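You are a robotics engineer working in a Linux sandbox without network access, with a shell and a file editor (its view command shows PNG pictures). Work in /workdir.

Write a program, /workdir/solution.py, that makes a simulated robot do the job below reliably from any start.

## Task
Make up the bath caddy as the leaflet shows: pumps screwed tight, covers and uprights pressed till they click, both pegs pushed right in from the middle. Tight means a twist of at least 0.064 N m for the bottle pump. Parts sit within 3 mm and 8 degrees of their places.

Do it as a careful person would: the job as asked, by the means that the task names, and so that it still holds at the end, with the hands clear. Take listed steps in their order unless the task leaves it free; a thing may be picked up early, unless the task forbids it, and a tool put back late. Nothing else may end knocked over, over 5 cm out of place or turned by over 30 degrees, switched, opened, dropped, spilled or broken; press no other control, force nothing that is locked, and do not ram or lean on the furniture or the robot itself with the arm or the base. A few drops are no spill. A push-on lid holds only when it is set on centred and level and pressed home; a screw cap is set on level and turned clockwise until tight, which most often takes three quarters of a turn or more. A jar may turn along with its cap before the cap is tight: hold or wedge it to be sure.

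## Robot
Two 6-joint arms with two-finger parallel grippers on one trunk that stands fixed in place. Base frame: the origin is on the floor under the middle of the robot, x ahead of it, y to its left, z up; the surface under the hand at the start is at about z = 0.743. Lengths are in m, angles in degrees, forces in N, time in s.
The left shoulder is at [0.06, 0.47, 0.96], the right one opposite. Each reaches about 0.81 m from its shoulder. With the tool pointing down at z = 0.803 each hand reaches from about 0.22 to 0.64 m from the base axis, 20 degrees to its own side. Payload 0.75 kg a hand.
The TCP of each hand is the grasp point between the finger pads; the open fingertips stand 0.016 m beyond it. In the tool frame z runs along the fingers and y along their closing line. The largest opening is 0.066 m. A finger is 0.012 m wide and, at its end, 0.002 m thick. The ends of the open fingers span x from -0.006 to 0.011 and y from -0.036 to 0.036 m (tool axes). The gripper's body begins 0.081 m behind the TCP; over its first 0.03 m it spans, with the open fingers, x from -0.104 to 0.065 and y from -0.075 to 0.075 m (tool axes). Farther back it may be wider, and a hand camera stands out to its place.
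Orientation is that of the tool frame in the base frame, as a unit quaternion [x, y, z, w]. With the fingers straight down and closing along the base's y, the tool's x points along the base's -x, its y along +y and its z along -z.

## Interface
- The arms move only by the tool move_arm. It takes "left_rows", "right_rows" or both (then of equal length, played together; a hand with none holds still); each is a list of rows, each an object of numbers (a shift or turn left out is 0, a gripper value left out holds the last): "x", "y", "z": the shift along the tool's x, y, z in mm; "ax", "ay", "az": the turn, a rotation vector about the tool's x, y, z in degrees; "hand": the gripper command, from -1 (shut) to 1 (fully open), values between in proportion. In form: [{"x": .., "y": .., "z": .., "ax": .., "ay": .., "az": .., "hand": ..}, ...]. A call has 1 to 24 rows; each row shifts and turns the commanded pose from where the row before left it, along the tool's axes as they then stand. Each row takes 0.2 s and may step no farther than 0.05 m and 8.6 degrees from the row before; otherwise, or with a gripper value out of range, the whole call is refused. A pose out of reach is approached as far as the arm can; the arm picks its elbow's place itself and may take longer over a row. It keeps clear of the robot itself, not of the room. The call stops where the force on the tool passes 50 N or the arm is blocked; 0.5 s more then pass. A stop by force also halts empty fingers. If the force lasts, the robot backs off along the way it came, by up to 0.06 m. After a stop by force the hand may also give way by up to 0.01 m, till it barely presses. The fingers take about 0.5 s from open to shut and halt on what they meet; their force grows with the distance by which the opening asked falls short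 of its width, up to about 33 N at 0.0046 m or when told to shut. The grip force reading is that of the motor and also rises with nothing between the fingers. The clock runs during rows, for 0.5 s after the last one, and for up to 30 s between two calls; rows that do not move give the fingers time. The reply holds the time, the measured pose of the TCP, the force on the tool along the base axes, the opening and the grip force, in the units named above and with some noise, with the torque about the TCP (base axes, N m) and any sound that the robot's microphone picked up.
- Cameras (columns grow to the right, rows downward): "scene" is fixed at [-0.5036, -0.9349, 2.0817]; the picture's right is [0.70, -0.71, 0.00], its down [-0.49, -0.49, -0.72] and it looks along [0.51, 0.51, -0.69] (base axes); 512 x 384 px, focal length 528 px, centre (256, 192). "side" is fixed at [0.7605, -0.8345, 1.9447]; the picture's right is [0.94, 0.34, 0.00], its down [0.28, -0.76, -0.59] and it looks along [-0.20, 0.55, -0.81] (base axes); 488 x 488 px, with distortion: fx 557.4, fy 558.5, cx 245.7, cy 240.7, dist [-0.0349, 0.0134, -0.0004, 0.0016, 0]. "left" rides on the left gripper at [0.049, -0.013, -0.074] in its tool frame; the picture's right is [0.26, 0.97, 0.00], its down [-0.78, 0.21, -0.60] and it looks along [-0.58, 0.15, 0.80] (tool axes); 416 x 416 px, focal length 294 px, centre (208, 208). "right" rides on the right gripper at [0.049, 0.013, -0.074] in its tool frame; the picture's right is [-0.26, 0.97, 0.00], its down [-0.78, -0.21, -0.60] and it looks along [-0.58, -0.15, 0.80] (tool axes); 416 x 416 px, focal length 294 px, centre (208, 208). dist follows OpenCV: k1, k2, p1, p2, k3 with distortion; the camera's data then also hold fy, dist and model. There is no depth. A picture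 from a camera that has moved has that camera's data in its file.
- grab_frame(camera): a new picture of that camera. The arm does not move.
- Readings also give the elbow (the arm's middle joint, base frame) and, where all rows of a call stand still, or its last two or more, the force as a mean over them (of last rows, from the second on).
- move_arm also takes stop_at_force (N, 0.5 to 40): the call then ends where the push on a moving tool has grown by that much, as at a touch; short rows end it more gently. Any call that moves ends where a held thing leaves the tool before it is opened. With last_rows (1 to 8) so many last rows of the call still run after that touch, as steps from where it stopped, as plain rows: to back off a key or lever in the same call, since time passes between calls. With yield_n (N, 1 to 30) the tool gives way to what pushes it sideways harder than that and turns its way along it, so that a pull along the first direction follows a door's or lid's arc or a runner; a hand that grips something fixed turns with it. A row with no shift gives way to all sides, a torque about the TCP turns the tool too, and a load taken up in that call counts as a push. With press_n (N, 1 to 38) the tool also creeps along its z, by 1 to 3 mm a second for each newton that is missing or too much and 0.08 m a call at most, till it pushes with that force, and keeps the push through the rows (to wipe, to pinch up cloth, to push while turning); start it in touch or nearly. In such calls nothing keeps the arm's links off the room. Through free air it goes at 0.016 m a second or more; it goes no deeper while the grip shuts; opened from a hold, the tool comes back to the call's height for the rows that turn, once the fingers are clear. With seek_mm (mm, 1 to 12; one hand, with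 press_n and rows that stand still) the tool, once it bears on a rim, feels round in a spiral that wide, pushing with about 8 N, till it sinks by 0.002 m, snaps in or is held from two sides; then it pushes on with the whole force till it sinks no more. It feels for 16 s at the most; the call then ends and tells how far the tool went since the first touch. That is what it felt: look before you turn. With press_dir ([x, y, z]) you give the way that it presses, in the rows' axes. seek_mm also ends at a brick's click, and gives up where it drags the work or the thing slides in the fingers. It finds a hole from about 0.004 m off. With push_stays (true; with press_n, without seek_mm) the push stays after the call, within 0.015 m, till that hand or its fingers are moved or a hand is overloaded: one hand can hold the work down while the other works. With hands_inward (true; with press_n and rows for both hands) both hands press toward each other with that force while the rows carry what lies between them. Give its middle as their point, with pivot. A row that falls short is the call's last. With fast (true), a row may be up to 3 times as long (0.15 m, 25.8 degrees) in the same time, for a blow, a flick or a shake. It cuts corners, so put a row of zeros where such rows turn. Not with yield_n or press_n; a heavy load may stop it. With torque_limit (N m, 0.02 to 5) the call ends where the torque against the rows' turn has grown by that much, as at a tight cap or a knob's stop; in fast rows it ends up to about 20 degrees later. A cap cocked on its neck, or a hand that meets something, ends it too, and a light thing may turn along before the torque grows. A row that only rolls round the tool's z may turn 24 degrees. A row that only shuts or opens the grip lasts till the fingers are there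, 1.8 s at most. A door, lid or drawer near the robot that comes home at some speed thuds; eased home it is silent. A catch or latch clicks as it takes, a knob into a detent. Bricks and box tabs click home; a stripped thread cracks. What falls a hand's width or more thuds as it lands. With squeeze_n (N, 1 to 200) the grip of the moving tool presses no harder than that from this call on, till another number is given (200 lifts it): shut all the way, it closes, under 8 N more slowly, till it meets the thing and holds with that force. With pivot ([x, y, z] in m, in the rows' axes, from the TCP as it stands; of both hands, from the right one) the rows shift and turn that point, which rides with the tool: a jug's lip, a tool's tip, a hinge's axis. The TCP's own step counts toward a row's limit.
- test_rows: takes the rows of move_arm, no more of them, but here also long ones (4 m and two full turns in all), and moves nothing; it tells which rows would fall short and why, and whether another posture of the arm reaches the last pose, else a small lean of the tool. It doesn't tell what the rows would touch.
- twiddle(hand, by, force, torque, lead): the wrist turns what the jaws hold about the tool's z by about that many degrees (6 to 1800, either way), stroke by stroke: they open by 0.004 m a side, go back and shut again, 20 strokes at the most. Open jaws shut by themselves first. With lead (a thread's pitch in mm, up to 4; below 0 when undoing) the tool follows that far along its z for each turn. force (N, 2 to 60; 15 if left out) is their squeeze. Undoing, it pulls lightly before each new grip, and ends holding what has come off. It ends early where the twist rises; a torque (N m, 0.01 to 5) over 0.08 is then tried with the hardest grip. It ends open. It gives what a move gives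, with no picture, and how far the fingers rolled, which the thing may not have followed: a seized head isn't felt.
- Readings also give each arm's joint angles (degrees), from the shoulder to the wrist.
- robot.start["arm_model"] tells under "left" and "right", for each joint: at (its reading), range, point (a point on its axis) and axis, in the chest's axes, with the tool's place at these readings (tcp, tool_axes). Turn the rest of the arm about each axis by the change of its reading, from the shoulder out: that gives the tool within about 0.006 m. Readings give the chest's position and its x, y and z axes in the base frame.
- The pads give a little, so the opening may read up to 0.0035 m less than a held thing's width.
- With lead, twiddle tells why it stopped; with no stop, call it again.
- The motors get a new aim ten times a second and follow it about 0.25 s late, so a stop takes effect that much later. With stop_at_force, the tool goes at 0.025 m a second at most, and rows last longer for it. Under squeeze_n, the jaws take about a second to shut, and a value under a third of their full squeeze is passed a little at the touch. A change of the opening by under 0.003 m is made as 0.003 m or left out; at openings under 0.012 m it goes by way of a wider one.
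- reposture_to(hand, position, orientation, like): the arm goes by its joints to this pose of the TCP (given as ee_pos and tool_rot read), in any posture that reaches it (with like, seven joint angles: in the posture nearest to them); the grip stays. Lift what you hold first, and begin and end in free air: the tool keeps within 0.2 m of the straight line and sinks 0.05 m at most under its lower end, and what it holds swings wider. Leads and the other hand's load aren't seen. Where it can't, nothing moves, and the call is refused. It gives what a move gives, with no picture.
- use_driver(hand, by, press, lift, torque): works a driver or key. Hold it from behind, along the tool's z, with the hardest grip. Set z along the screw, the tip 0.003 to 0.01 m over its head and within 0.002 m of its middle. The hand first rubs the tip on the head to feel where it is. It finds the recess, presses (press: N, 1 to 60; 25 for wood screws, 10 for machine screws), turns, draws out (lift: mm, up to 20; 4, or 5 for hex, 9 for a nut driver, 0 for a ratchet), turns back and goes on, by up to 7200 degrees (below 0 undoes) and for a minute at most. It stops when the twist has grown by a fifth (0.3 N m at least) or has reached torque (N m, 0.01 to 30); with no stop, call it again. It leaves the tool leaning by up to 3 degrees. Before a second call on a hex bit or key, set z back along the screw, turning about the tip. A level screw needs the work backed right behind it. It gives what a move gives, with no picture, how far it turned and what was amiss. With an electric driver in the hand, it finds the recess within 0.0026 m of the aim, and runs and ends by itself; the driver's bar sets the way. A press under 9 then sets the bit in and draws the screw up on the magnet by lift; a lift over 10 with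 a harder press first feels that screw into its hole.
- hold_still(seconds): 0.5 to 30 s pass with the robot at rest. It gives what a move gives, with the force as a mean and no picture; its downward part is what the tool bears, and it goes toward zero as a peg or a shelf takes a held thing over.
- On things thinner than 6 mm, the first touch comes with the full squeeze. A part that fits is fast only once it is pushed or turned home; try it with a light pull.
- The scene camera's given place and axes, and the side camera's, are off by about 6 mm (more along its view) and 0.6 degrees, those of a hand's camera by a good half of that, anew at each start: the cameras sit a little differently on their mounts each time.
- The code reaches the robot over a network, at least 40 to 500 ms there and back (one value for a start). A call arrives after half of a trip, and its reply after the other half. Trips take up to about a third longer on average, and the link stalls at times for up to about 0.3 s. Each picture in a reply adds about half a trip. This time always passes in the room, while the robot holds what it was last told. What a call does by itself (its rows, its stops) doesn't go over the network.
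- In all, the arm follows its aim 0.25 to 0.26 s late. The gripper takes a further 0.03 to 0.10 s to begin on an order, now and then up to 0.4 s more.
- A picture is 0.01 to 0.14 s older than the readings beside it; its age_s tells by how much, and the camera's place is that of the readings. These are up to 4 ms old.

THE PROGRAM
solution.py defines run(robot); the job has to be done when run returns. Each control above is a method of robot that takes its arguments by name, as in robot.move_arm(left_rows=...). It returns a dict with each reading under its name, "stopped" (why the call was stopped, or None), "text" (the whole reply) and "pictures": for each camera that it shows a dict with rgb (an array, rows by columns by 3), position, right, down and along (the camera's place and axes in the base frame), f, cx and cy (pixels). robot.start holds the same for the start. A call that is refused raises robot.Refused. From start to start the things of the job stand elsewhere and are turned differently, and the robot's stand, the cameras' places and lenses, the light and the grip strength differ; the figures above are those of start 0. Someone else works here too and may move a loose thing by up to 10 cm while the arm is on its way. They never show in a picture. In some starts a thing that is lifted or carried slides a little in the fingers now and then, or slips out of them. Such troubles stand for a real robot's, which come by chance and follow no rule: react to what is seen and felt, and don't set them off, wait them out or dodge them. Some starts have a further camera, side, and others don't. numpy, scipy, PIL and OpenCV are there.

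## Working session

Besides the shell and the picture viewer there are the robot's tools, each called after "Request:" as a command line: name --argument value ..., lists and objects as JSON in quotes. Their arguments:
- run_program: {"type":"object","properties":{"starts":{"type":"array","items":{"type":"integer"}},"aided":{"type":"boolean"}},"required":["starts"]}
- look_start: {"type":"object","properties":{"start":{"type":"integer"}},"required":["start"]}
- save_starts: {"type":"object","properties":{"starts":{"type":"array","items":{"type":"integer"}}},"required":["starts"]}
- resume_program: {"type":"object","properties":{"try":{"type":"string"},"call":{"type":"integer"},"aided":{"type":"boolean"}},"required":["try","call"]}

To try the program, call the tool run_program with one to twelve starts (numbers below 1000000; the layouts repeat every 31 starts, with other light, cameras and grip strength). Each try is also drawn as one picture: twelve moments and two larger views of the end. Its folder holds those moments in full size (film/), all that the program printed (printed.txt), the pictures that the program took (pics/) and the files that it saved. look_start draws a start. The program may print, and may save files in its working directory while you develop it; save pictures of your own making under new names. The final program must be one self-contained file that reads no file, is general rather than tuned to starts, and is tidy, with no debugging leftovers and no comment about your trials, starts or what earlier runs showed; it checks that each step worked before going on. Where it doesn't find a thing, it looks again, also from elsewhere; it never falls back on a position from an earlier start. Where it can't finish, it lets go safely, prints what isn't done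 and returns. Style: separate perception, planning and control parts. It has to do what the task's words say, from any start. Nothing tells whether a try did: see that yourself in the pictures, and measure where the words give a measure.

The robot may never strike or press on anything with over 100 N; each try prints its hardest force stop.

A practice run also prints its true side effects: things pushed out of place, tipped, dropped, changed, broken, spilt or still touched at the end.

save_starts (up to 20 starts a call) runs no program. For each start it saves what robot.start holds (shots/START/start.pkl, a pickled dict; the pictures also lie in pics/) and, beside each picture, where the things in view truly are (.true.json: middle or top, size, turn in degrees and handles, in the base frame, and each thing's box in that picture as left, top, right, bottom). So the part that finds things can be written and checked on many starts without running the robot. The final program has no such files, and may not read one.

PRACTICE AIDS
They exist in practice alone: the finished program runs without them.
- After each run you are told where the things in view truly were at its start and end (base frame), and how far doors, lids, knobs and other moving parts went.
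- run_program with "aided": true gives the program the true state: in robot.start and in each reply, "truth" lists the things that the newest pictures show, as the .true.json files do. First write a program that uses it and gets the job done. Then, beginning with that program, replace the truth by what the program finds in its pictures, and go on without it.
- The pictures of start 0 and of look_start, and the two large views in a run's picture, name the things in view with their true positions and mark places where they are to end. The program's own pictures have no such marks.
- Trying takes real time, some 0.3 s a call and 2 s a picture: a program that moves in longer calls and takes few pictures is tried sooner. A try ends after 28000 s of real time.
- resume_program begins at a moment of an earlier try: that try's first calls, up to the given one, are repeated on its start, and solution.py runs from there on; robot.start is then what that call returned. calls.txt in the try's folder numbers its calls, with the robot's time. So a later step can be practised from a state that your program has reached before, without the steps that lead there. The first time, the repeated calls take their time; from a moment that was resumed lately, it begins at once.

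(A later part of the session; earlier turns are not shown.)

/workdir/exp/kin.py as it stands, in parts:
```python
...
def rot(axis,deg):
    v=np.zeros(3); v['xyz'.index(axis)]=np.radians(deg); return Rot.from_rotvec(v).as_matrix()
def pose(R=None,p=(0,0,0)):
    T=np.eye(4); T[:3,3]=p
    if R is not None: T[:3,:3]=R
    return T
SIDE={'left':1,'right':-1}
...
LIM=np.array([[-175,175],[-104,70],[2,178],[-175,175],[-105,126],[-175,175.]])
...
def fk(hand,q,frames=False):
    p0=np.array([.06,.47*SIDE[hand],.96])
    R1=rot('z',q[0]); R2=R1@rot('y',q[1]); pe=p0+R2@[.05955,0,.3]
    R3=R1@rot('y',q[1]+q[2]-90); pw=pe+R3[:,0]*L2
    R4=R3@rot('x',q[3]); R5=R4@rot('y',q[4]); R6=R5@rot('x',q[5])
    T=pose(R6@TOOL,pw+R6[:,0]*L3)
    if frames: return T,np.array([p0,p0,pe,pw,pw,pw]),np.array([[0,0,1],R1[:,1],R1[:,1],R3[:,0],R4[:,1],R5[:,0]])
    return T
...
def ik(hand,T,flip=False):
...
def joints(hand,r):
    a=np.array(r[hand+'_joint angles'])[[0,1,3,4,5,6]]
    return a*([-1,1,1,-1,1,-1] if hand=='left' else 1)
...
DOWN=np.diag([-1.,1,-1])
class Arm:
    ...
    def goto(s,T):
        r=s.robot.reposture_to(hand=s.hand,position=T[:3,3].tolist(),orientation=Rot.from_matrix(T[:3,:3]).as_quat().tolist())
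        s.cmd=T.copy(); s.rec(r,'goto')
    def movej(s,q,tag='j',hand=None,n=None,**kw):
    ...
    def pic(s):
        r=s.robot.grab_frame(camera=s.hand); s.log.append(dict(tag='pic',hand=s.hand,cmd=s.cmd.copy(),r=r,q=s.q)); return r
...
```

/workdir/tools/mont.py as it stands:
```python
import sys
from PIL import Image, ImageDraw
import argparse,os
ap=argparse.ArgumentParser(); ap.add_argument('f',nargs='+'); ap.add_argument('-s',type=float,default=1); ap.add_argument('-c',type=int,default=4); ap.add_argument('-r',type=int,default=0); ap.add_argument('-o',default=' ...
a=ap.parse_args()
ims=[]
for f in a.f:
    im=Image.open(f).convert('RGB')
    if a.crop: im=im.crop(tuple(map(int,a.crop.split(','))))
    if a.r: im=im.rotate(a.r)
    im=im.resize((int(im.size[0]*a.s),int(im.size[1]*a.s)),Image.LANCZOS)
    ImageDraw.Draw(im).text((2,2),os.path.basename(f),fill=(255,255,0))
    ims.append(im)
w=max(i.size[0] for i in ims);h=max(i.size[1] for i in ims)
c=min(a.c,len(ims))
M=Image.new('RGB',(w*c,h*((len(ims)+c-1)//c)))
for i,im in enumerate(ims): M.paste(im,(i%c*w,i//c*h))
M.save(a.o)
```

View /workdir/tmp/m.png

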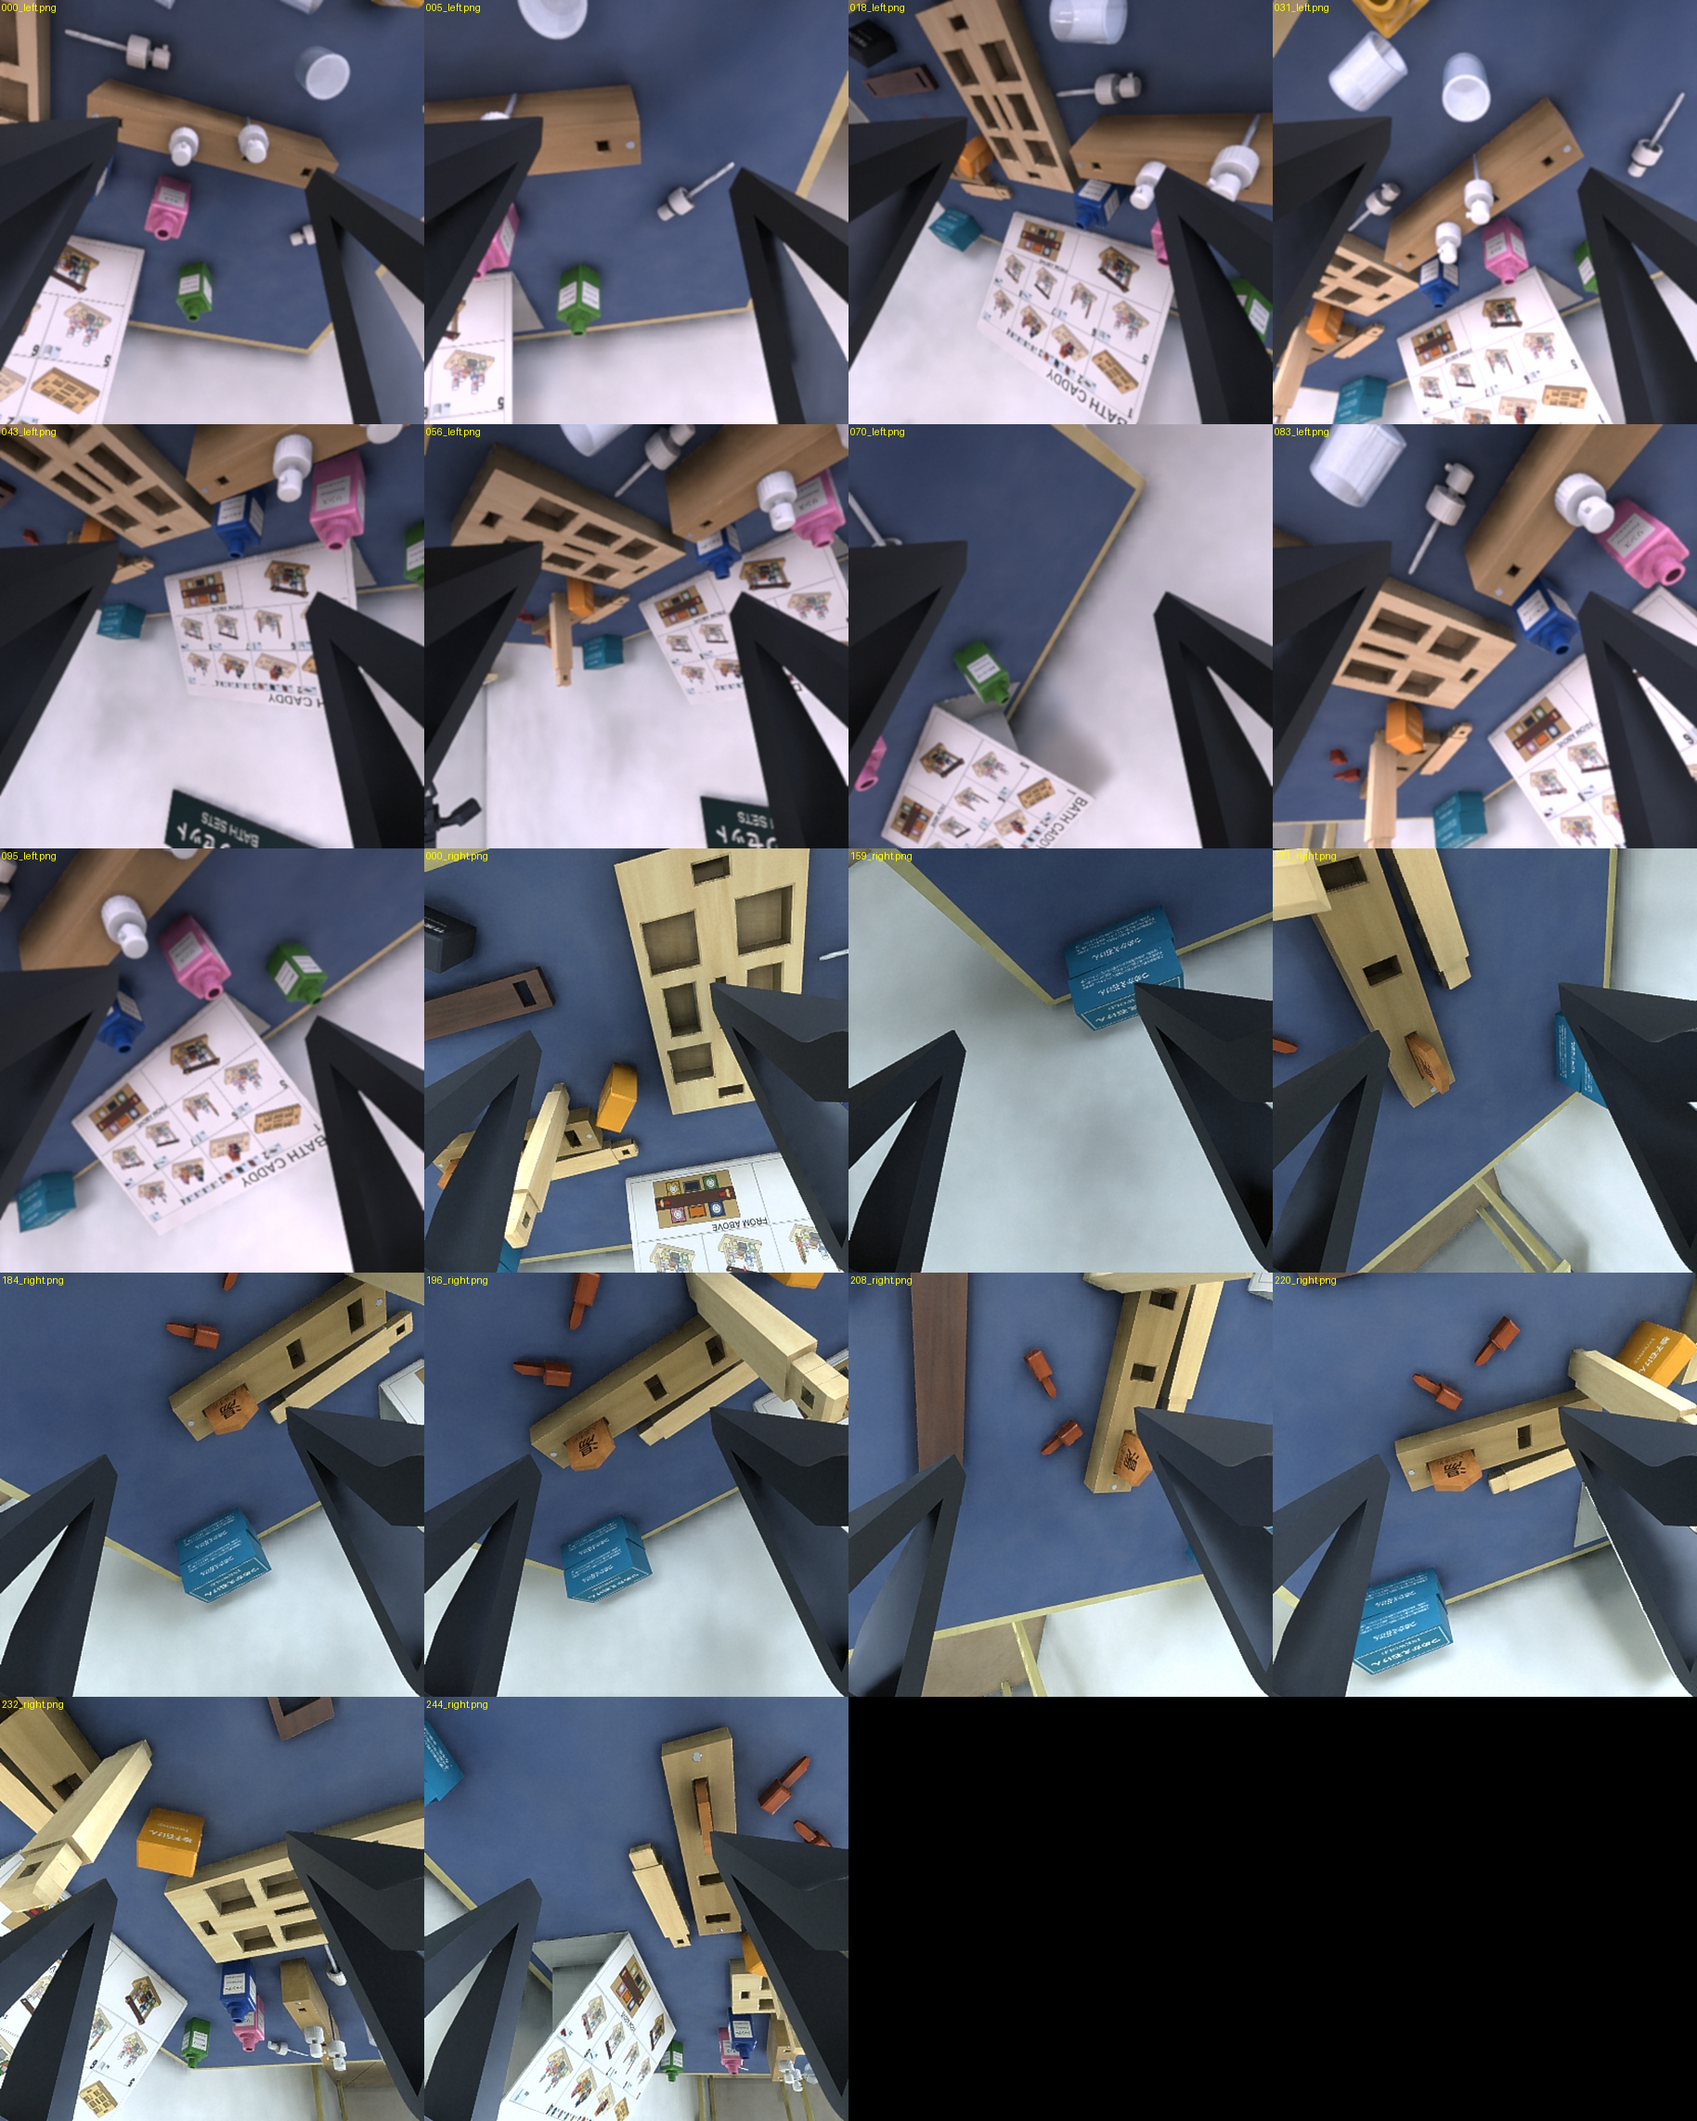

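```bash
cd /workdir; cat >> exp/kin.py <<'E'
def mount(hand):
    s=SIDE[hand]
    R=np.array([[.2567*s,.9665,0],[-.7753,.206*s,-.597],[-.577,.1533*s,.8022]]).T
    return pose(Rot.from_matrix(R).as_matrix(),[.0482,-.0126,-.0736] if s>0 else [.0474,.0124,-.0743])
def look_pose(hand,target,dist,az,el,roll):
    d=rot('z',az)@rot('y',el)@[1,0,0]
    x=rot('z',az)@[0,1,0]
    C=pose(np.array([x,np.cross(d,x),d]).T@rot('z',roll),np.array(target)-d*dist)
    return C@np.linalg.inv(mount(hand))
BODY=np.array([[x,y,z] for x in(-.104,.065) for y in(-.075,.075) for z in(-.081,-.14)]+[[0,y,.016] for y in(-.04,.04)]+[[0,0,-.2]])
def okq(q): return q is not None and np.all(q>LIM[:,0]+6) and np.all(q<LIM[:,1]-6) and q[2]>30 and q[4]>15
E
cat > exp/e2.py <<'E'
def run(robot):
    log=[dict(tag='start',r=robot.start)]; rng=np.random.default_rng(0)
    L=Arm(robot,'left',log); R=Arm(robot,'right',log)
    th=robot.start['truth']
    R.goto(pose(DOWN,[.3,-.45,1.05])); L.goto(pose(DOWN,[.3,.45,1.05]))
    def view(A,c,d0,d1,zmin):
        for k in range(3000):
            T=look_pose(A.hand,c,rng.uniform(d0,d1),rng.uniform(-180,180),rng.uniform(30,90),rng.uniform(-180,180))
            q=ik(A.hand,T)
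            if not okq(q) or abs(q[3])>80: continue
            q0=ik(A.hand,A.cmd)
            P=np.vstack([BODY@X[:3,:3].T+X[:3,3] for X in (fk(A.hand,q0+(q-q0)*t) for t in np.linspace(.1,1,10))])
            if P[:,2].min()<zmin or P[:,0].max()>.62 or (P[P[:,1]<-.05][:,0]>.5).any() and P[(P[:,1]<-.05)&(P[:,0]>.5)][:,2].min()<.96: continue
            A.movej(q); A.pic(); return
    for A in (L,R):
        for k in range(30): view(A,th[0]['centre'],.24,.42,.89)
        for t in th[1:]:
            if t['centre'][1]*SIDE[A.hand]>0:
                for k in range(3): view(A,t['centre'],.2,.26,.89)
        A.goto(pose(DOWN,[.3,.45*SIDE[A.hand],1.05]))
    pickle.dump(log,open('log.pkl','wb'))
E
cat exp/kin.py exp/e2.py > solution.py; python3 - <<'E'
import pickle,cv2,numpy as np
for s in range(31):
    d=pickle.load(open(f'shots/{s}/start.pkl','rb'))['pictures']
    o=[]
    for h in('left','right'):
        g=cv2.cvtColor(d[h]['rgb'],cv2.COLOR_RGB2GRAY).astype('f4')
        m=lambda g:np.percentile(np.hypot(cv2.Sobel(g,-1,1,0),cv2.Sobel(g,-1,0,1)),99.7)
        o.append(round(float(m(g)/m(cv2.GaussianBlur(g,(0,0),2))),2))
    print(s,o,end='; ')
E
```

```text
0 [2.43, 2.54]; 1 [1.76, 2.75]; 2 [2.95, 2.79]; 3 [2.19, 2.59]; 4 [2.54, 3.02]; 5 [2.49, 2.14]; 6 [2.7, 2.36]; 7 [2.6, 2.04]; 8 [2.25, 2.12]; 9 [2.38, 2.49]; 10 [2.26, 2.67]; 11 [2.21, 2.24]; 12 [2.9, 2.72]; 13 [2.09, 2.69]; 14 [2.82, 2.51]; 15 [3.13, 2.8]; 16 [2.77, 2.34]; 17 [2.5, 3.04]; 18 [2.27, 2.02]; 19 [2.48, 2.37]; 20 [2.48, 3.29]; 21 [2.17, 2.06]; 22 [2.08, 2.05]; 23 [2.71, 2.5]; 24 [2.44, 2.61]; 25 [2.0, 2.91]; 26 [2.53, 2.26]; 27 [2.05, 2.36]; 28 [3.02, 2.7]; 29 [1.96, 2.63]; 30 [3.04, 2.81]; 
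```

Request:
run_program --starts '[2,28,14,0,30,24]' --aided true

```text
start 2: the program ran to its end; ended at 454 s after 204 calls; force stops 0; side effects: none; picture: runs/006_start2/film.png
truly, at the start (base frame, m): caddy base middle [0.463, -0.024, 0.755], turned -89.0 degrees; blue refill bottle middle [0.438, 0.351, 0.787], turned -12.0 degrees; pink refill bottle middle [0.61, 0.007, 0.787], turned 49.0 degrees; green refill bottle middle [0.658, 0.463, 0.787], turned 75.0 degrees; yellow refill bottle middle [0.676, 0.24, 0.787], turned 98.0 degrees; orange wrapped soap middle [0.483, -0.269, 0.772], turned -130.0 degrees; black wrapped soap middle [0.306, -0.013, 0.772], turned 29.0 degrees; wooden bath token middle [0.573, -0.387, 0.78], turned -91.0 degrees; caddy handle middle [0.295, -0.201, 0.747], turned 90.0 degrees; locking peg middle [0.393, -0.38, 0.749], turned -135.0 degrees; locking peg middle [0.511, -0.484, 0.749], turned -46.0 degrees; bottle pump middle [0.542, 0.301, 0.754], turned 176.0 degrees; clear pump cover middle [0.348, 0.08, 0.761], turned -92.0 degrees; bottle pump middle [0.461, 0.296, 0.796], turned 160.0 degrees; clear pump cover middle [0.374, 0.23, 0.761], turned -117.0 degrees; bottle pump middle [0.488, 0.229, 0.798], turned -91.0 degrees
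truly, at the end (base frame, m): caddy base middle [0.463, -0.024, 0.755], turned -89.0 degrees; blue refill bottle middle [0.438, 0.351, 0.787], turned -12.0 degrees; pink refill bottle middle [0.61, 0.007, 0.787], turned 49.0 degrees; green refill bottle middle [0.658, 0.463, 0.787], turned 75.0 degrees; yellow refill bottle middle [0.676, 0.24, 0.787], turned 98.0 degrees; orange wrapped soap middle [0.483, -0.269, 0.772], turned -130.0 degrees; black wrapped soap middle [0.306, -0.013, 0.772], turned 29.0 degrees; wooden bath token middle [0.573, -0.387, 0.78], turned -91.0 degrees; caddy handle middle [0.295, -0.201, 0.747], turned 90.0 degrees; locking peg middle [0.393, -0.38, 0.749], turned -135.0 degrees; locking peg middle [0.511, -0.484, 0.749], turned -46.0 degrees; bottle pump middle [0.542, 0.301, 0.754], turned 176.0 degrees; clear pump cover middle [0.348, 0.08, 0.761], turned -92.0 degrees; bottle pump middle [0.461, 0.296, 0.796], turned 160.0 degrees; clear pump cover middle [0.374, 0.23, 0.761], turned -117.0 degrees; bottle pump middle [0.488, 0.229, 0.798], turned -91.0 degrees

start 28: the program ran to its end; ended at 461 s after 202 calls; force stops 0; side effects: none; picture: runs/006_start28/film.png
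truly, at the start (base frame, m): caddy base middle [0.479, -0.004, 0.763], turned -96.0 degrees; blue refill bottle middle [0.339, 0.237, 0.794], turned -170.0 degrees; pink refill bottle middle [0.668, 0.282, 0.794], turned 137.0 degrees; green refill bottle middle [0.344, 0.358, 0.794], turned -14.0 degrees; yellow refill bottle middle [0.676, 0.369, 0.794], turned -164.0 degrees; orange wrapped soap middle [0.315, 0.003, 0.779], turned 168.0 degrees; black wrapped soap middle [0.628, -0.349, 0.779], turned 178.0 degrees; wooden bath token middle [0.576, -0.333, 0.788], turned -94.0 degrees; caddy handle middle [0.36, -0.281, 0.754], turned 118.0 degrees; locking peg middle [0.488, -0.365, 0.757], turned 176.0 degrees; locking peg middle [0.49, -0.245, 0.757], turned 166.0 degrees; bottle pump middle [0.535, 0.525, 0.762], turned 26.0 degrees; clear pump cover middle [0.355, 0.126, 0.768], turned -110.0 degrees; bottle pump middle [0.475, 0.374, 0.762], turned 174.0 degrees; clear pump cover middle [0.46, 0.188, 0.775], turned -69.0 degrees; bottle pump middle [0.562, 0.293, 0.768], turned -73.0 degrees
truly, at the end (base frame, m): caddy base middle [0.479, -0.004, 0.763], turned -96.0 degrees; blue refill bottle middle [0.339, 0.237, 0.794], turned -170.0 degrees; pink refill bottle middle [0.668, 0.282, 0.794], turned 137.0 degrees; green refill bottle middle [0.344, 0.358, 0.794], turned -14.0 degrees; yellow refill bottle middle [0.676, 0.369, 0.794], turned -164.0 degrees; orange wrapped soap middle [0.315, 0.003, 0.779], turned 168.0 degrees; black wrapped soap middle [0.628, -0.349, 0.779], turned 178.0 degrees; wooden bath token middle [0.576, -0.333, 0.788], turned -94.0 degrees; caddy handle middle [0.36, -0.281, 0.754], turned 118.0 degrees; locking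 peg middle [0.488, -0.365, 0.757], turned 176.0 degrees; locking peg middle [0.49, -0.245, 0.757], turned 166.0 degrees; bottle pump middle [0.535, 0.525, 0.762], turned 26.0 degrees; clear pump cover middle [0.355, 0.126, 0.768], turned -110.0 degrees; bottle pump middle [0.475, 0.374, 0.762], turned 174.0 degrees; clear pump cover middle [0.46, 0.188, 0.775], turned -69.0 degrees; bottle pump middle [0.562, 0.293, 0.768], turned -73.0 degrees

start 14: the program ran to its end; ended at 392 s after 201 calls; force stops 0; side effects: none; picture: runs/006_start14/film.png
truly, at the start (base frame, m): caddy base middle [0.474, 0.051, 0.753], turned -88.0 degrees; blue refill bottle middle [0.681, 0.456, 0.784], turned -22.0 degrees; pink refill bottle middle [0.558, 0.306, 0.784], turned 7.0 degrees; green refill bottle middle [0.297, 0.522, 0.784], turned 2.0 degrees; yellow refill bottle middle [0.65, 0.09, 0.784], turned -160.0 degrees; orange wrapped soap middle [0.674, -0.373, 0.769], turned -25.0 degrees; black wrapped soap middle [0.487, -0.142, 0.769], turned 96.0 degrees; wooden bath token middle [0.588, -0.301, 0.778], turned -88.0 degrees; caddy handle middle [0.346, -0.281, 0.745], turned 64.0 degrees; locking peg middle [0.48, -0.424, 0.748], turned -135.0 degrees; locking peg middle [0.463, -0.229, 0.748], turned -69.0 degrees; bottle pump middle [0.48, 0.53, 0.752], turned -132.0 degrees; clear pump cover middle [0.378, 0.249, 0.758], turned 163.0 degrees; bottle pump middle [0.462, 0.374, 0.795], turned -88.0 degrees; clear pump cover middle [0.299, 0.25, 0.758], turned -78.0 degrees; bottle pump middle [0.487, 0.309, 0.795], turned -57.0 degrees
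truly, at the end (base frame, m): caddy base middle [0.474, 0.051, 0.753], turned -88.0 degrees; blue refill bottle middle [0.681, 0.456, 0.784], turned -22.0 degrees; pink refill bottle middle [0.558, 0.306, 0.784], turned 7.0 degrees; green refill bottle middle [0.297, 0.522, 0.784], turned 2.0 degrees; yellow refill bottle middle [0.65, 0.09, 0.784], turned -160.0 degrees; orange wrapped soap middle [0.674, -0.373, 0.769], turned -25.0 degrees; black wrapped soap middle [0.487, -0.142, 0.769], turned 96.0 degrees; wooden bath token middle [0.588, -0.301, 0.778], turned -88.0 degrees; caddy handle middle [0.346, -0.281, 0.745], turned 64.0 degrees; locking peg middle [0.48, -0.424, 0.748], turned -135.0 degrees; locking peg middle [0.463, -0.229, 0.748], turned -69.0 degrees; bottle pump middle [0.48, 0.53, 0.752], turned -132.0 degrees; clear pump cover middle [0.378, 0.249, 0.758], turned 163.0 degrees; bottle pump middle [0.462, 0.374, 0.795], turned -88.0 degrees; clear pump cover middle [0.299, 0.25, 0.758], turned -78.0 degrees; bottle pump middle [0.487, 0.309, 0.795], turned -57.0 degrees

start 0: the program ran to its end; ended at 388 s after 207 calls; force stops 0; side effects: none; picture: runs/006_start0/film.png
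truly, at the start (base frame, m): caddy base middle [0.416, -0.022, 0.758], turned -1.0 degrees; blue refill bottle middle [0.529, 0.121, 0.789], turned 22.0 degrees; pink refill bottle middle [0.634, 0.449, 0.789], turned 38.0 degrees; green refill bottle middle [0.523, 0.343, 0.789], turned -38.0 degrees; yellow refill bottle middle [0.566, 0.236, 0.789], turned 127.0 degrees; orange wrapped soap middle [0.685, -0.436, 0.774], turned 140.0 degrees; black wrapped soap middle [0.407, -0.526, 0.774], turned 5.0 degrees; wooden bath token middle [0.594, -0.382, 0.783], turned -86.0 degrees; caddy handle middle [0.356, -0.286, 0.75], turned -84.0 degrees; locking peg middle [0.525, -0.429, 0.752], turned 65.0 degrees; locking peg middle [0.5, -0.319, 0.752], turned 123.0 degrees; bottle pump middle [0.524, 0.458, 0.757], turned -26.0 degrees; clear pump cover middle [0.393, 0.147, 0.77], turned -110.0 degrees; bottle pump middle [0.416, 0.298, 0.757], turned -171.0 degrees; clear pump cover middle [0.311, 0.194, 0.763], turned 74.0 degrees; bottle pump middle [0.454, 0.224, 0.8], turned -86.0 degrees
truly, at the end (base frame, m): caddy base middle [0.416, -0.022, 0.758], turned -1.0 degrees; blue refill bottle middle [0.529, 0.121, 0.789], turned 22.0 degrees; pink refill bottle middle [0.634, 0.449, 0.789], turned 38.0 degrees; green refill bottle middle [0.523, 0.343, 0.789], turned -38.0 degrees; yellow refill bottle middle [0.566, 0.236, 0.789], turned 127.0 degrees; orange wrapped soap middle [0.685, -0.436, 0.774], turned 140.0 degrees; black wrapped soap middle [0.407, -0.526, 0.774], turned 5.0 degrees; wooden bath token middle [0.594, -0.382, 0.783], turned -86.0 degrees; caddy handle middle [0.356, -0.286, 0.75], turned -84.0 degrees; locking peg middle [0.525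, -0.429, 0.752], turned 65.0 degrees; locking peg middle [0.5, -0.319, 0.752], turned 123.0 degrees; bottle pump middle [0.524, 0.458, 0.757], turned -26.0 degrees; clear pump cover middle [0.393, 0.147, 0.77], turned -110.0 degrees; bottle pump middle [0.416, 0.298, 0.757], turned -171.0 degrees; clear pump cover middle [0.311, 0.194, 0.763], turned 74.0 degrees; bottle pump middle [0.454, 0.224, 0.8], turned -86.0 degrees

start 30: the program ran to its end; ended at 386 s after 195 calls; force stops 0; side effects: none; picture: runs/006_start30/film.png
truly, at the start (base frame, m): caddy base middle [0.532, -0.024, 0.746], turned -88.0 degrees; blue refill bottle middle [0.363, 0.22, 0.774], turned 67.0 degrees; pink refill bottle middle [0.679, 0.092, 0.774], turned 168.0 degrees; green refill bottle middle [0.768, 0.313, 0.774], turned -65.0 degrees; yellow refill bottle middle [0.603, 0.2, 0.774], turned -94.0 degrees; orange wrapped soap middle [0.453, -0.258, 0.761], turned -55.0 degrees; black wrapped soap middle [0.756, -0.263, 0.761], turned 111.0 degrees; wooden bath token middle [0.604, -0.372, 0.768], turned -93.0 degrees; caddy handle middle [0.371, -0.112, 0.738], turned -100.0 degrees; locking peg middle [0.372, -0.378, 0.741], turned 15.0 degrees; locking peg middle [0.649, -0.416, 0.741], turned -117.0 degrees; bottle pump middle [0.634, 0.432, 0.745], turned 65.0 degrees; clear pump cover middle [0.372, 0.15, 0.751], turned 56.0 degrees; bottle pump middle [0.501, 0.343, 0.745], turned -20.0 degrees; clear pump cover middle [0.35, 0.305, 0.751], turned -177.0 degrees; bottle pump middle [0.465, 0.261, 0.75], turned 175.0 degrees
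truly, at the end (base frame, m): caddy base middle [0.532, -0.024, 0.746], turned -88.0 degrees; blue refill bottle middle [0.363, 0.22, 0.774], turned 67.0 degrees; pink refill bottle middle [0.679, 0.092, 0.774], turned 168.0 degrees; green refill bottle middle [0.768, 0.313, 0.774], turned -65.0 degrees; yellow refill bottle middle [0.603, 0.2, 0.774], turned -94.0 degrees; orange wrapped soap middle [0.453, -0.258, 0.761], turned -55.0 degrees; black wrapped soap middle [0.756, -0.263, 0.761], turned 111.0 degrees; wooden bath token middle [0.604, -0.372, 0.768], turned -93.0 degrees; caddy handle middle [0.371, -0.112, 0.738], turned -100.0 degrees; locking peg middle [0.372, -0.378, 0.741], turned 15.0 degrees; locking peg middle [0.649, -0.416, 0.741], turned -117.0 degrees; bottle pump middle [0.634, 0.432, 0.745], turned 65.0 degrees; clear pump cover middle [0.372, 0.15, 0.751], turned 56.0 degrees; bottle pump middle [0.501, 0.343, 0.745], turned -20.0 degrees; clear pump cover middle [0.35, 0.305, 0.751], turned -177.0 degrees; bottle pump middle [0.465, 0.261, 0.75], turned 175.0 degrees

start 24: the program ran to its end; ended at 420 s after 218 calls; force stops 1, the hardest at 50 N; side effects: none; picture: runs/006_start24/film.png
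truly, at the start (base frame, m): caddy base middle [0.414, 0.049, 0.763], turned -177.0 degrees; blue refill bottle middle [0.685, 0.299, 0.795], turned 33.0 degrees; pink refill bottle middle [0.347, 0.187, 0.795], turned 97.0 degrees; green refill bottle middle [0.599, 0.442, 0.795], turned -32.0 degrees; yellow refill bottle middle [0.599, 0.333, 0.795], turned 7.0 degrees; orange wrapped soap middle [0.611, 0.007, 0.78], turned -26.0 degrees; black wrapped soap middle [0.74, -0.347, 0.78], turned -36.0 degrees; wooden bath token middle [0.544, -0.361, 0.789], turned -94.0 degrees; caddy handle middle [0.336, -0.234, 0.755], turned -103.0 degrees; locking peg middle [0.402, -0.401, 0.758], turned -84.0 degrees; locking peg middle [0.45, -0.36, 0.758], turned -70.0 degrees; bottle pump middle [0.491, 0.395, 0.807], turned -94.0 degrees; clear pump cover middle [0.423, 0.187, 0.769], turned 2.0 degrees; bottle pump middle [0.465, 0.34, 0.806], turned -28.0 degrees; clear pump cover middle [0.311, 0.277, 0.769], turned -168.0 degrees; bottle pump middle [0.452, 0.285, 0.762], turned -11.0 degrees
truly, at the end (base frame, m): caddy base middle [0.429, 0.042, 0.763], turned -174.0 degrees; blue refill bottle middle [0.685, 0.299, 0.795], turned 33.0 degrees; pink refill bottle middle [0.347, 0.187, 0.795], turned 97.0 degrees; green refill bottle middle [0.599, 0.442, 0.795], turned -32.0 degrees; yellow refill bottle middle [0.599, 0.333, 0.795], turned 7.0 degrees; orange wrapped soap middle [0.618, 0.007, 0.78], turned -20.0 degrees; black wrapped soap middle [0.74, -0.347, 0.78], turned -36.0 degrees; wooden bath token middle [0.544, -0.361, 0.789], turned -94.0 degrees; caddy handle middle [0.336, -0.234, 0.755], turned -103.0 degrees; locking peg middle [0.402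, -0.401, 0.758], turned -84.0 degrees; locking peg middle [0.45, -0.36, 0.758], turned -70.0 degrees; bottle pump middle [0.491, 0.395, 0.807], turned -94.0 degrees; clear pump cover middle [0.423, 0.187, 0.769], turned 2.0 degrees; bottle pump middle [0.465, 0.34, 0.806], turned -28.0 degrees; clear pump cover middle [0.311, 0.277, 0.769], turned -168.0 degrees; bottle pump middle [0.452, 0.285, 0.762], turned -11.0 degrees
STOP stopped in row 8 (right hand): the force on the tool passed its limit at 50 N (the readings are from after the stop); the commanded pose is now the measured one
```

```bash
cd /workdir; ls -la --time-style=full-iso runs/006_start*/{solution.py,log.pkl}; df -h . | tail -1; python3 tools/mont.py -s 0.75 $(ls runs/006_start28/pics/*_{left,right}.png | awk 'NR%3==0') -c 6
```

```text
-rw-r--r-- 1 agent agent 51343987 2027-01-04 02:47:12.983737620 +0000 runs/006_start0/log.pkl
-rw-r--r-- 1 agent agent     5401 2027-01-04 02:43:10.465840568 +0000 runs/006_start0/solution.py
-rw-r--r-- 1 agent agent 49763550 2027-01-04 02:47:23.579738066 +0000 runs/006_start14/log.pkl
-rw-r--r-- 1 agent agent     5401 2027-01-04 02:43:22.932878126 +0000 runs/006_start14/solution.py
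-rw-r--r-- 1 agent agent 50816764 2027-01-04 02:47:41.523738823 +0000 runs/006_start2/log.pkl
-rw-r--r-- 1 agent agent     5401 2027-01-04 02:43:12.922357626 +0000 runs/006_start2/solution.py
-rw-r--r-- 1 agent agent 51875538 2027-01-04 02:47:36.751738622 +0000 runs/006_start24/log.pkl
-rw-r--r-- 1 agent agent     5401 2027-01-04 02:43:12.344516662 +0000 runs/006_start24/solution.py
-rw-r--r-- 1 agent agent 49237314 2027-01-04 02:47:46.831739047 +0000 runs/006_start28/log.pkl
-rw-r--r-- 1 agent agent     5401 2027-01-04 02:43:11.593360275 +0000 runs/006_start28/solution.py
-rw-r--r-- 1 agent agent 47656630 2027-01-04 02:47:25.883738164 +0000 runs/006_start30/log.pkl
-rw-r--r-- 1 agent agent     5401 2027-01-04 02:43:24.142722241 +0000 runs/006_start30/solution.py
/dev/vda        252G  2.0G   80G   3% /
```

View /workdir/tmp/m.png

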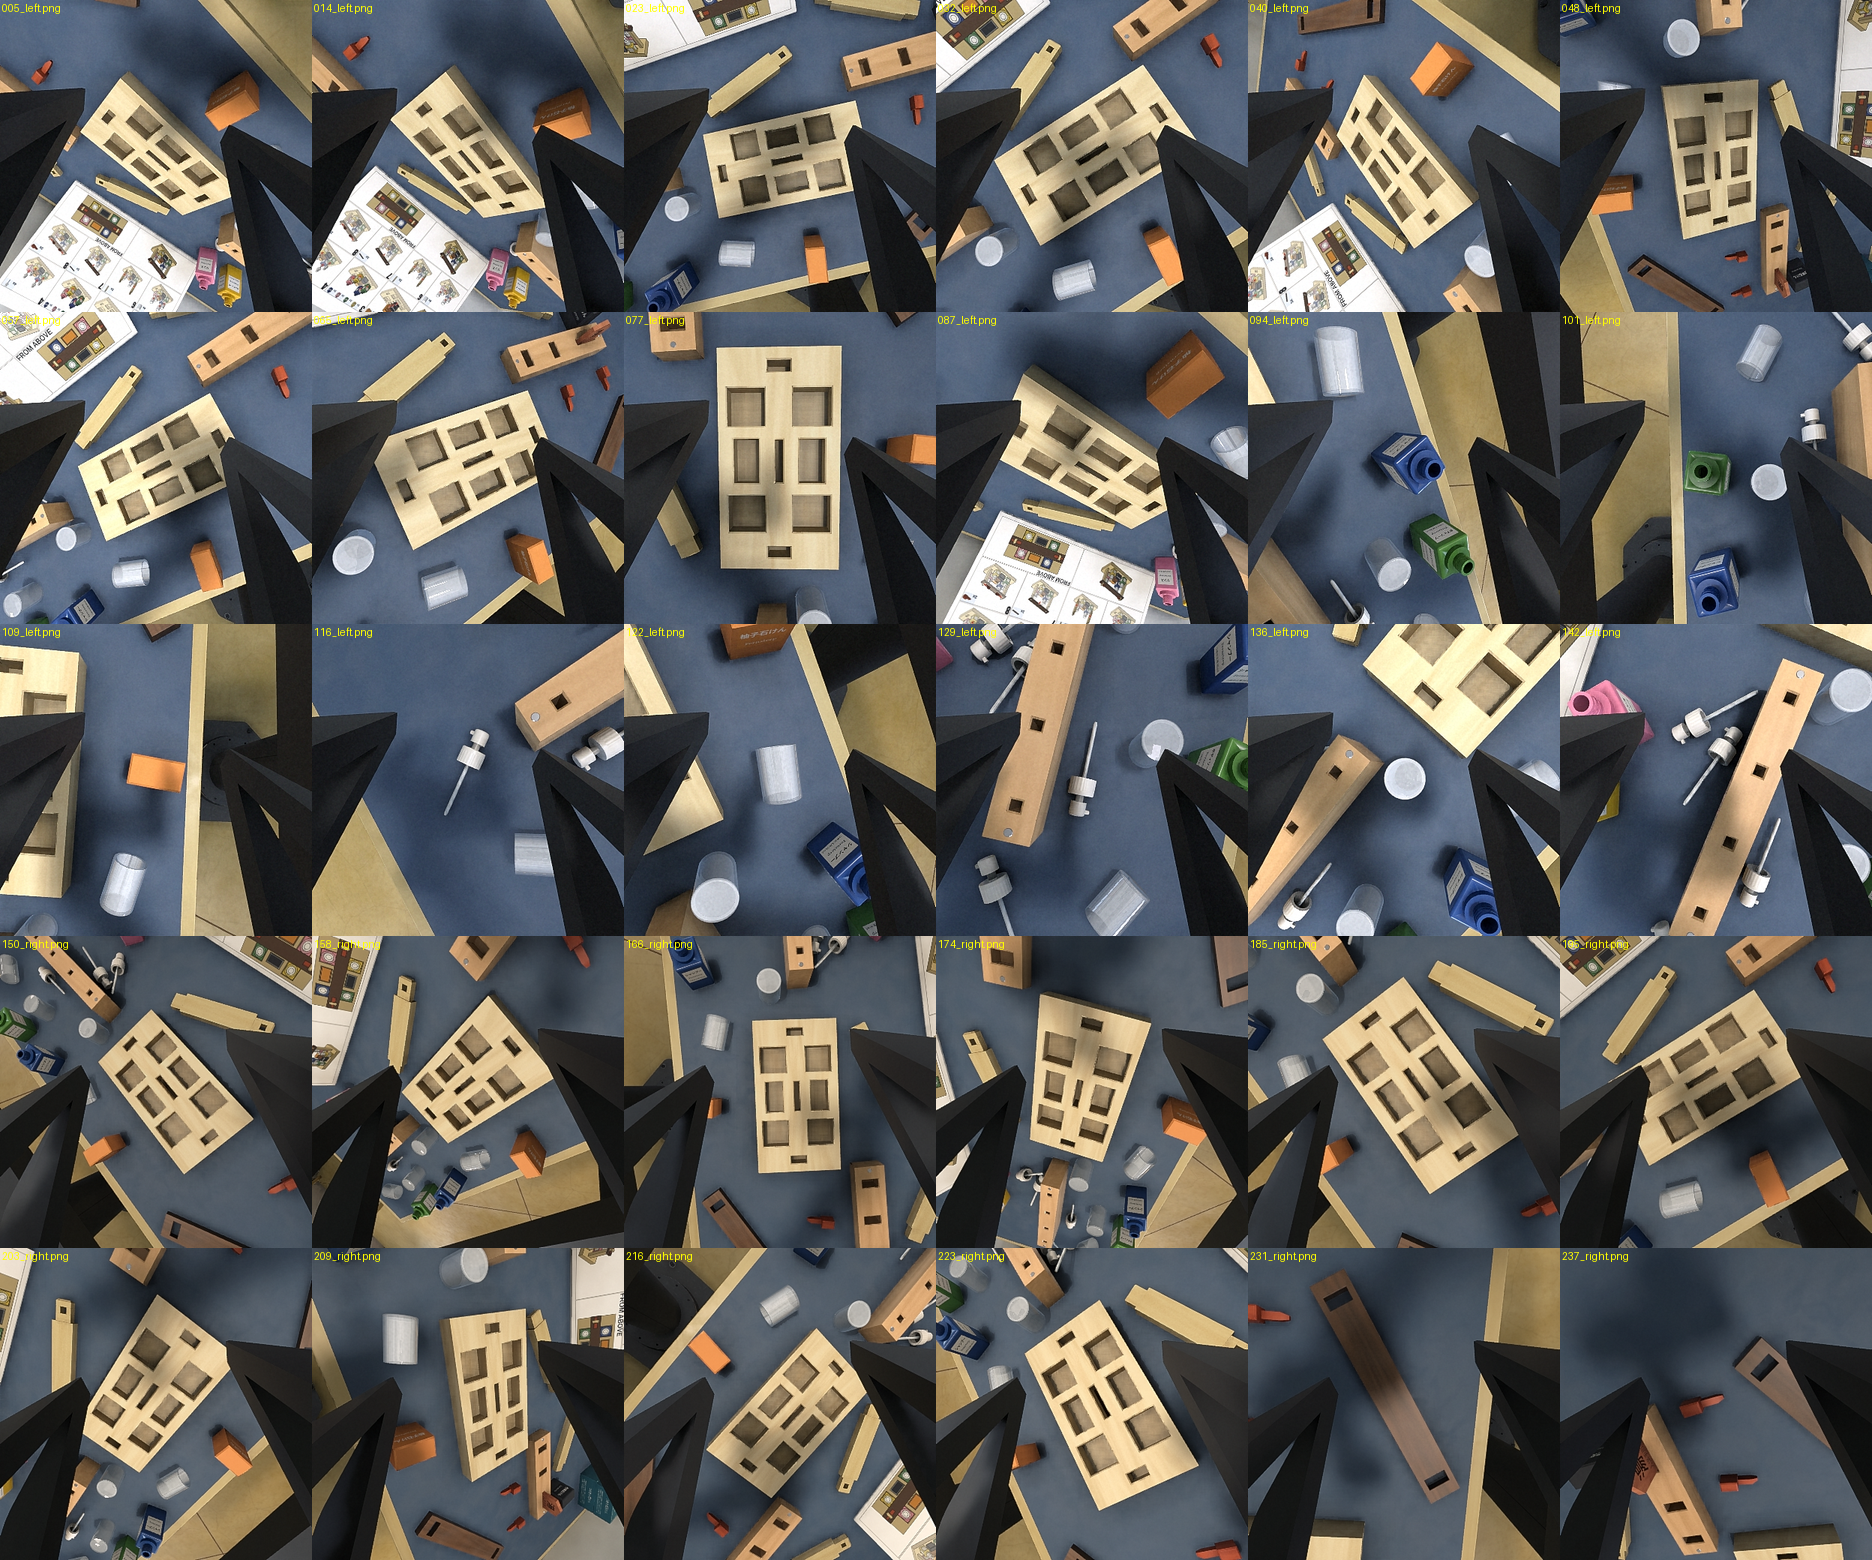

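```bash
cd /workdir; python3 - <<'E'
import sys; sys.path.insert(0,'exp')
from kin import *
np.set_printoptions(linewidth=200,precision=2,suppress=True)
for s in (24,2,28,14,0,30):
  log=pickle.load(open(f'runs/006_start{s}/log.pkl','rb'))
  n=0;prev=None
  for i,e in enumerate(log):
    if e['tag'] in('pic','start'): continue
    h=e['hand'];qc=ik(h,e['cmd']); q=joints(h,e['r'])
    if np.abs(q-qc).max()>3.5 and n<3: print(s,i,h,prev,qc,q,e['r']['stopped'],e['r'][h+'_ee_pos'],e['cmd'][:3,3],[l for l in e['r']['text'].split('\n') if l.split(':')[0] not in e['r']]); n+=1
    prev=q
E
python3 tools/mont.py -s 4 runs/006_start28/pics/077_left.png --crop 100,30,320,360
```

```text
24 140 right [  63.7   16.   100.3  -38.8   16.1 -165.6] [ 59.68  17.7   89.98  -8.71  24.33 165.79] [  63.2   15.9   98.5  -29.3   17.9 -173.3] None [0.3406, 0.0198, 0.9811] [0.36 0.03 1.  ] []
24 142 right [  63.2   15.9   98.5  -29.3   17.9 -173.3] [45.92  7.87 91.66 42.88 58.93 56.35] [  63.2   15.9   98.4  -30.2   18.5 -173.5] None [0.3421, 0.0182, 0.9803] [ 0.31 -0.05  1.06] []
24 144 right [  63.2   15.9   98.4  -30.2   18.5 -173.5] [ 91.27  42.82  54.91 -63.62 105.55 -60.13] [  63.2   16.    98.8  -30.8   17.3 -173.2] None [0.341, 0.0199, 0.98] [0.22 0.01 1.02] []
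```

View /workdir/tmp/m.png

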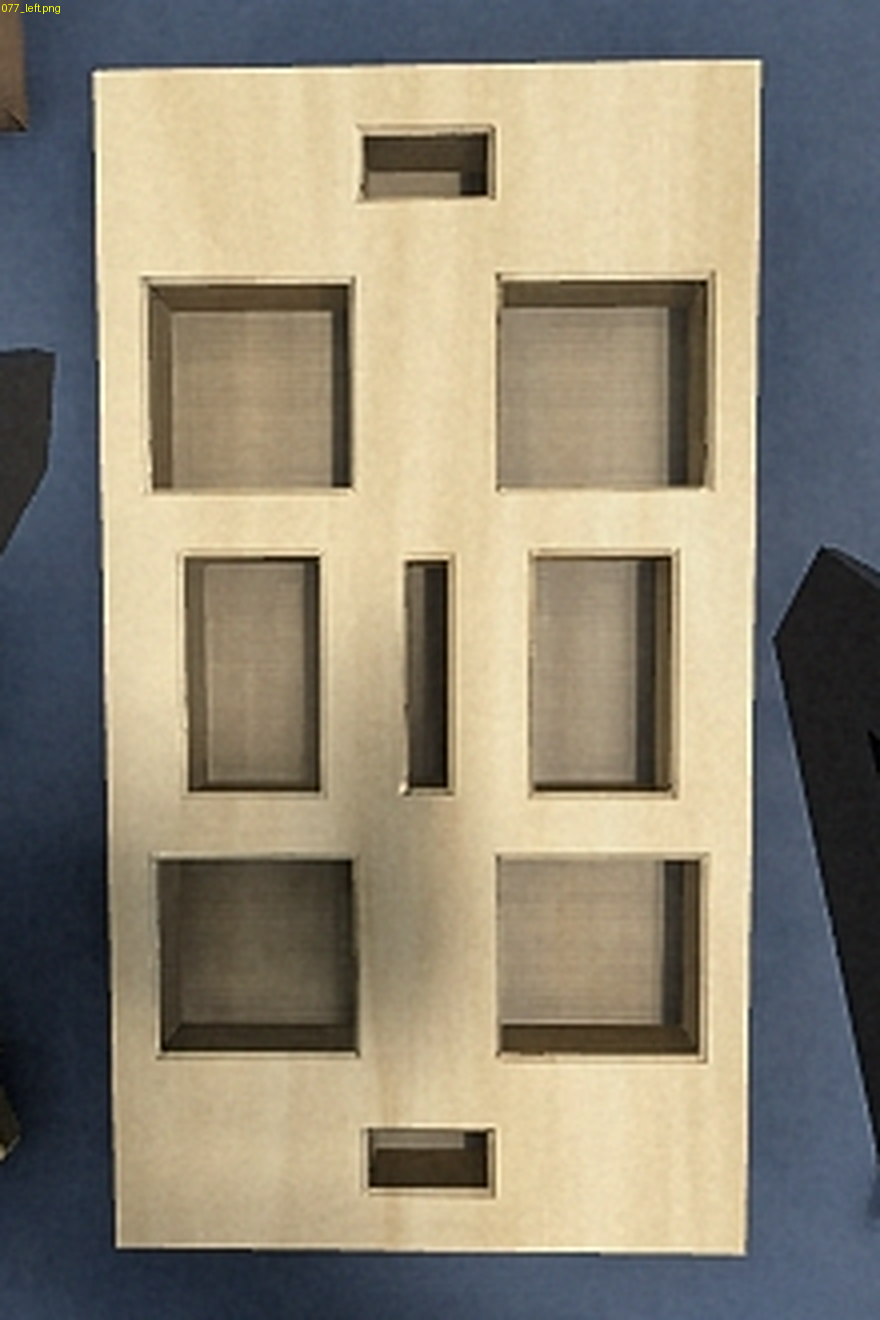

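```bash
cd /workdir; python3 - <<'E'
import sys; sys.path.insert(0,'exp')
from kin import *
np.set_printoptions(linewidth=200,precision=1,suppress=True)
log=pickle.load(open(f'runs/006_start24/log.pkl','rb'))
for i in range(134,170):
    e=log[i]
    if e['tag']=='pic': continue
    h=e['hand'];qc=ik(h,e['cmd']); q=joints(h,e['r'])
    print(i,e['r']['time'],qc,q,e['r']['right_force'],[l for l in e['r']['text'].split('\n') if not l.startswith(('left','right_','chest','time','right joints'))])
E
```

```text
134 320.3 [ 45.1  34.9  61.3  26.   51.  141.9] [ 45.2  35.5  62.2  25.2  51.  142.3] [-9.2, -9.4, -1.4] []
136 323.1 [45.7 35.3 61.7 38.5 65.6 80.3] [45.5 35.9 62.1 37.8 65.6 81.4] [-7.2, -7.0, -0.6] []
138 333.5 [  64.1   14.2  100.1  -38.8   16.  -166.4] [  63.7   16.   100.3  -38.8   16.1 -165.6] [4.1, 9.6, -2.7] []
140 334.9 [ 59.7  17.7  90.   -8.7  24.3 165.8] [  63.2   15.9   98.5  -29.3   17.9 -173.3] [-5.9, -5.0, -4.4] ['right hand out of reach, approached as far as the arm can: row 1 (row 1: joint 6 at its end (1 is at the shoulder); short by 0.022 m and 5.0 degrees)']
142 336.4 [45.9  7.9 91.7 42.9 58.9 56.4] [  63.2   15.9   98.4  -30.2   18.5 -173.5] [-1.7, -2.5, -3.1] ['right hand out of reach, approached as far as the arm can: row 1 (row 1: joint 6 at its end (1 is at the shoulder); short by 0.01 m and 5.0 degrees)']
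144 338.8 [ 91.3  42.8  54.9 -63.6 105.6 -60.1] [  63.2   16.    98.8  -30.8   17.3 -173.2] [-0.6, 7.2, -2.6] ['right hand out of reach, approached as far as the arm can: row 1 (row 1: joint 6 at its end (1 is at the shoulder); short by 0.008 m and 5.0 degrees)']
146 346.4 [ 70.4  27.1  58.9 -19.6  56.6 166.6] [ 70.1  61.4  13.6  -8.1 102.    7.1] [0.0, -5.1, 2.1] ['right hand out of reach, approached as far as the arm can: row 3 (row 3: the arm is stretched; short by 0.006 m and 8.0 degrees)']
148 348.1 [ 47.8  36.8  43.2  28.7  73.7 111.2] [ 70.4  62.1  12.6  -8.4 102.4   7.2] [-0.6, -3.1, 1.1] ['right hand out of reach, approached as far as the arm can: row 1 (row 1: the arm is stretched; short by 0.02 m and 5.0 degrees)']
150 350.9 [  39.    26.5   66.9   -0.2   69.4 -109.4] [ 70.9  54.   31.6  -7.3  95.  -20.1] [7.9, 20.9, 0.8] []
152 354.2 [ 52.   30.3  55.8  25.5  67.3 101.2] [70.9 56.5 26.6 -8.1 96.3  6. ] [-0.5, -2.4, -4.1] []
154 361.2 [  67.9   37.5   69.9  -46.6   51.1 -121.9] [  65.    48.4   61.5    4.8   34.5 -174.9] [6.1, 13.3, -2.3] ['right hand out of reach, approached as far as the arm can: row 1 (row 1: joint 6 at its end (1 is at the shoulder); short by 0.002 m and 7.0 degrees)']
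156 362.8 [  75.5   38.    60.9  -46.6   57.5 -153.2] [  65.7   48.    61.4    3.1   34.9 -175.2] [6.9, 15.7, -3.8] ['right hand out of reach, approached as far as the arm can: row 1 (row 1: joint 6 at its end (1 is at the shoulder); short by 0.014 m and 6.0 degrees)']
158 364.3 [  67.2   18.3   87.9  -38.8   32.5 -156.6] [  65.7   47.4   62.9    2.6   33.6 -175.1] [7.8, 15.1, -3.6] ['right hand out of reach, approached as far as the arm can: row 1 (row 1: joint 6 at its end (1 is at the shoulder); short by 0.032 m and 8.0 degrees)']
160 368.3 [ 44.7  35.1  55.8  -3.   85.4 -78.3] [ 52.4  69.7  25.4  14.9  85.6 -94.2] [-7.1, -9.2, 7.3] ['right hand out of reach, approached as far as the arm can: row 14 (row 14: joint 2 at its end (1 is at the shoulder); short by 0.003 m and 4.0 degrees)']
162 371.9 [  54.4    3.7   98.9  -18.5   26.2 -154.7] [  53.7   39.2   81.2   31.7   29.9 -175.3] [7.4, 10.5, -4.7] ['right hand out of reach, approached as far as the arm can: row 11 (row 11: joint 6 at its end (1 is at the shoulder); short by 0.009 m and 7.0 degrees)']
164 379.1 [ 51.5  43.3  53.6  21.   56.6 121. ] [53.9 69.  32.  38.8 58.8 33.9] [5.6, 0.6, 12.3] ['right hand out of reach, approached as far as the arm can: row 2 (row 2: joint 2 at its end (1 is at the shoulder); short by 0.003 m and 3.0 degrees)']
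166 381.8 [60.6 25.3 87.1 16.6 36.7 77.9] [ 53.4  54.7  67.6  62.4  45.1 -48.3] [1.0, 17.4, 33.5] []
168 383.8 [ 30.3  35.5  56.   49.4 100.7  26.9] [ 51.3  69.2  29.7  27.6  74.4 -18.8] [-12.3, -11.3, 7.4] ['right hand out of reach, approached as far as the arm can: row 4 (row 4: joint 2 at its end (1 is at the shoulder); short by 0.01 m and 3.0 degrees)']
```

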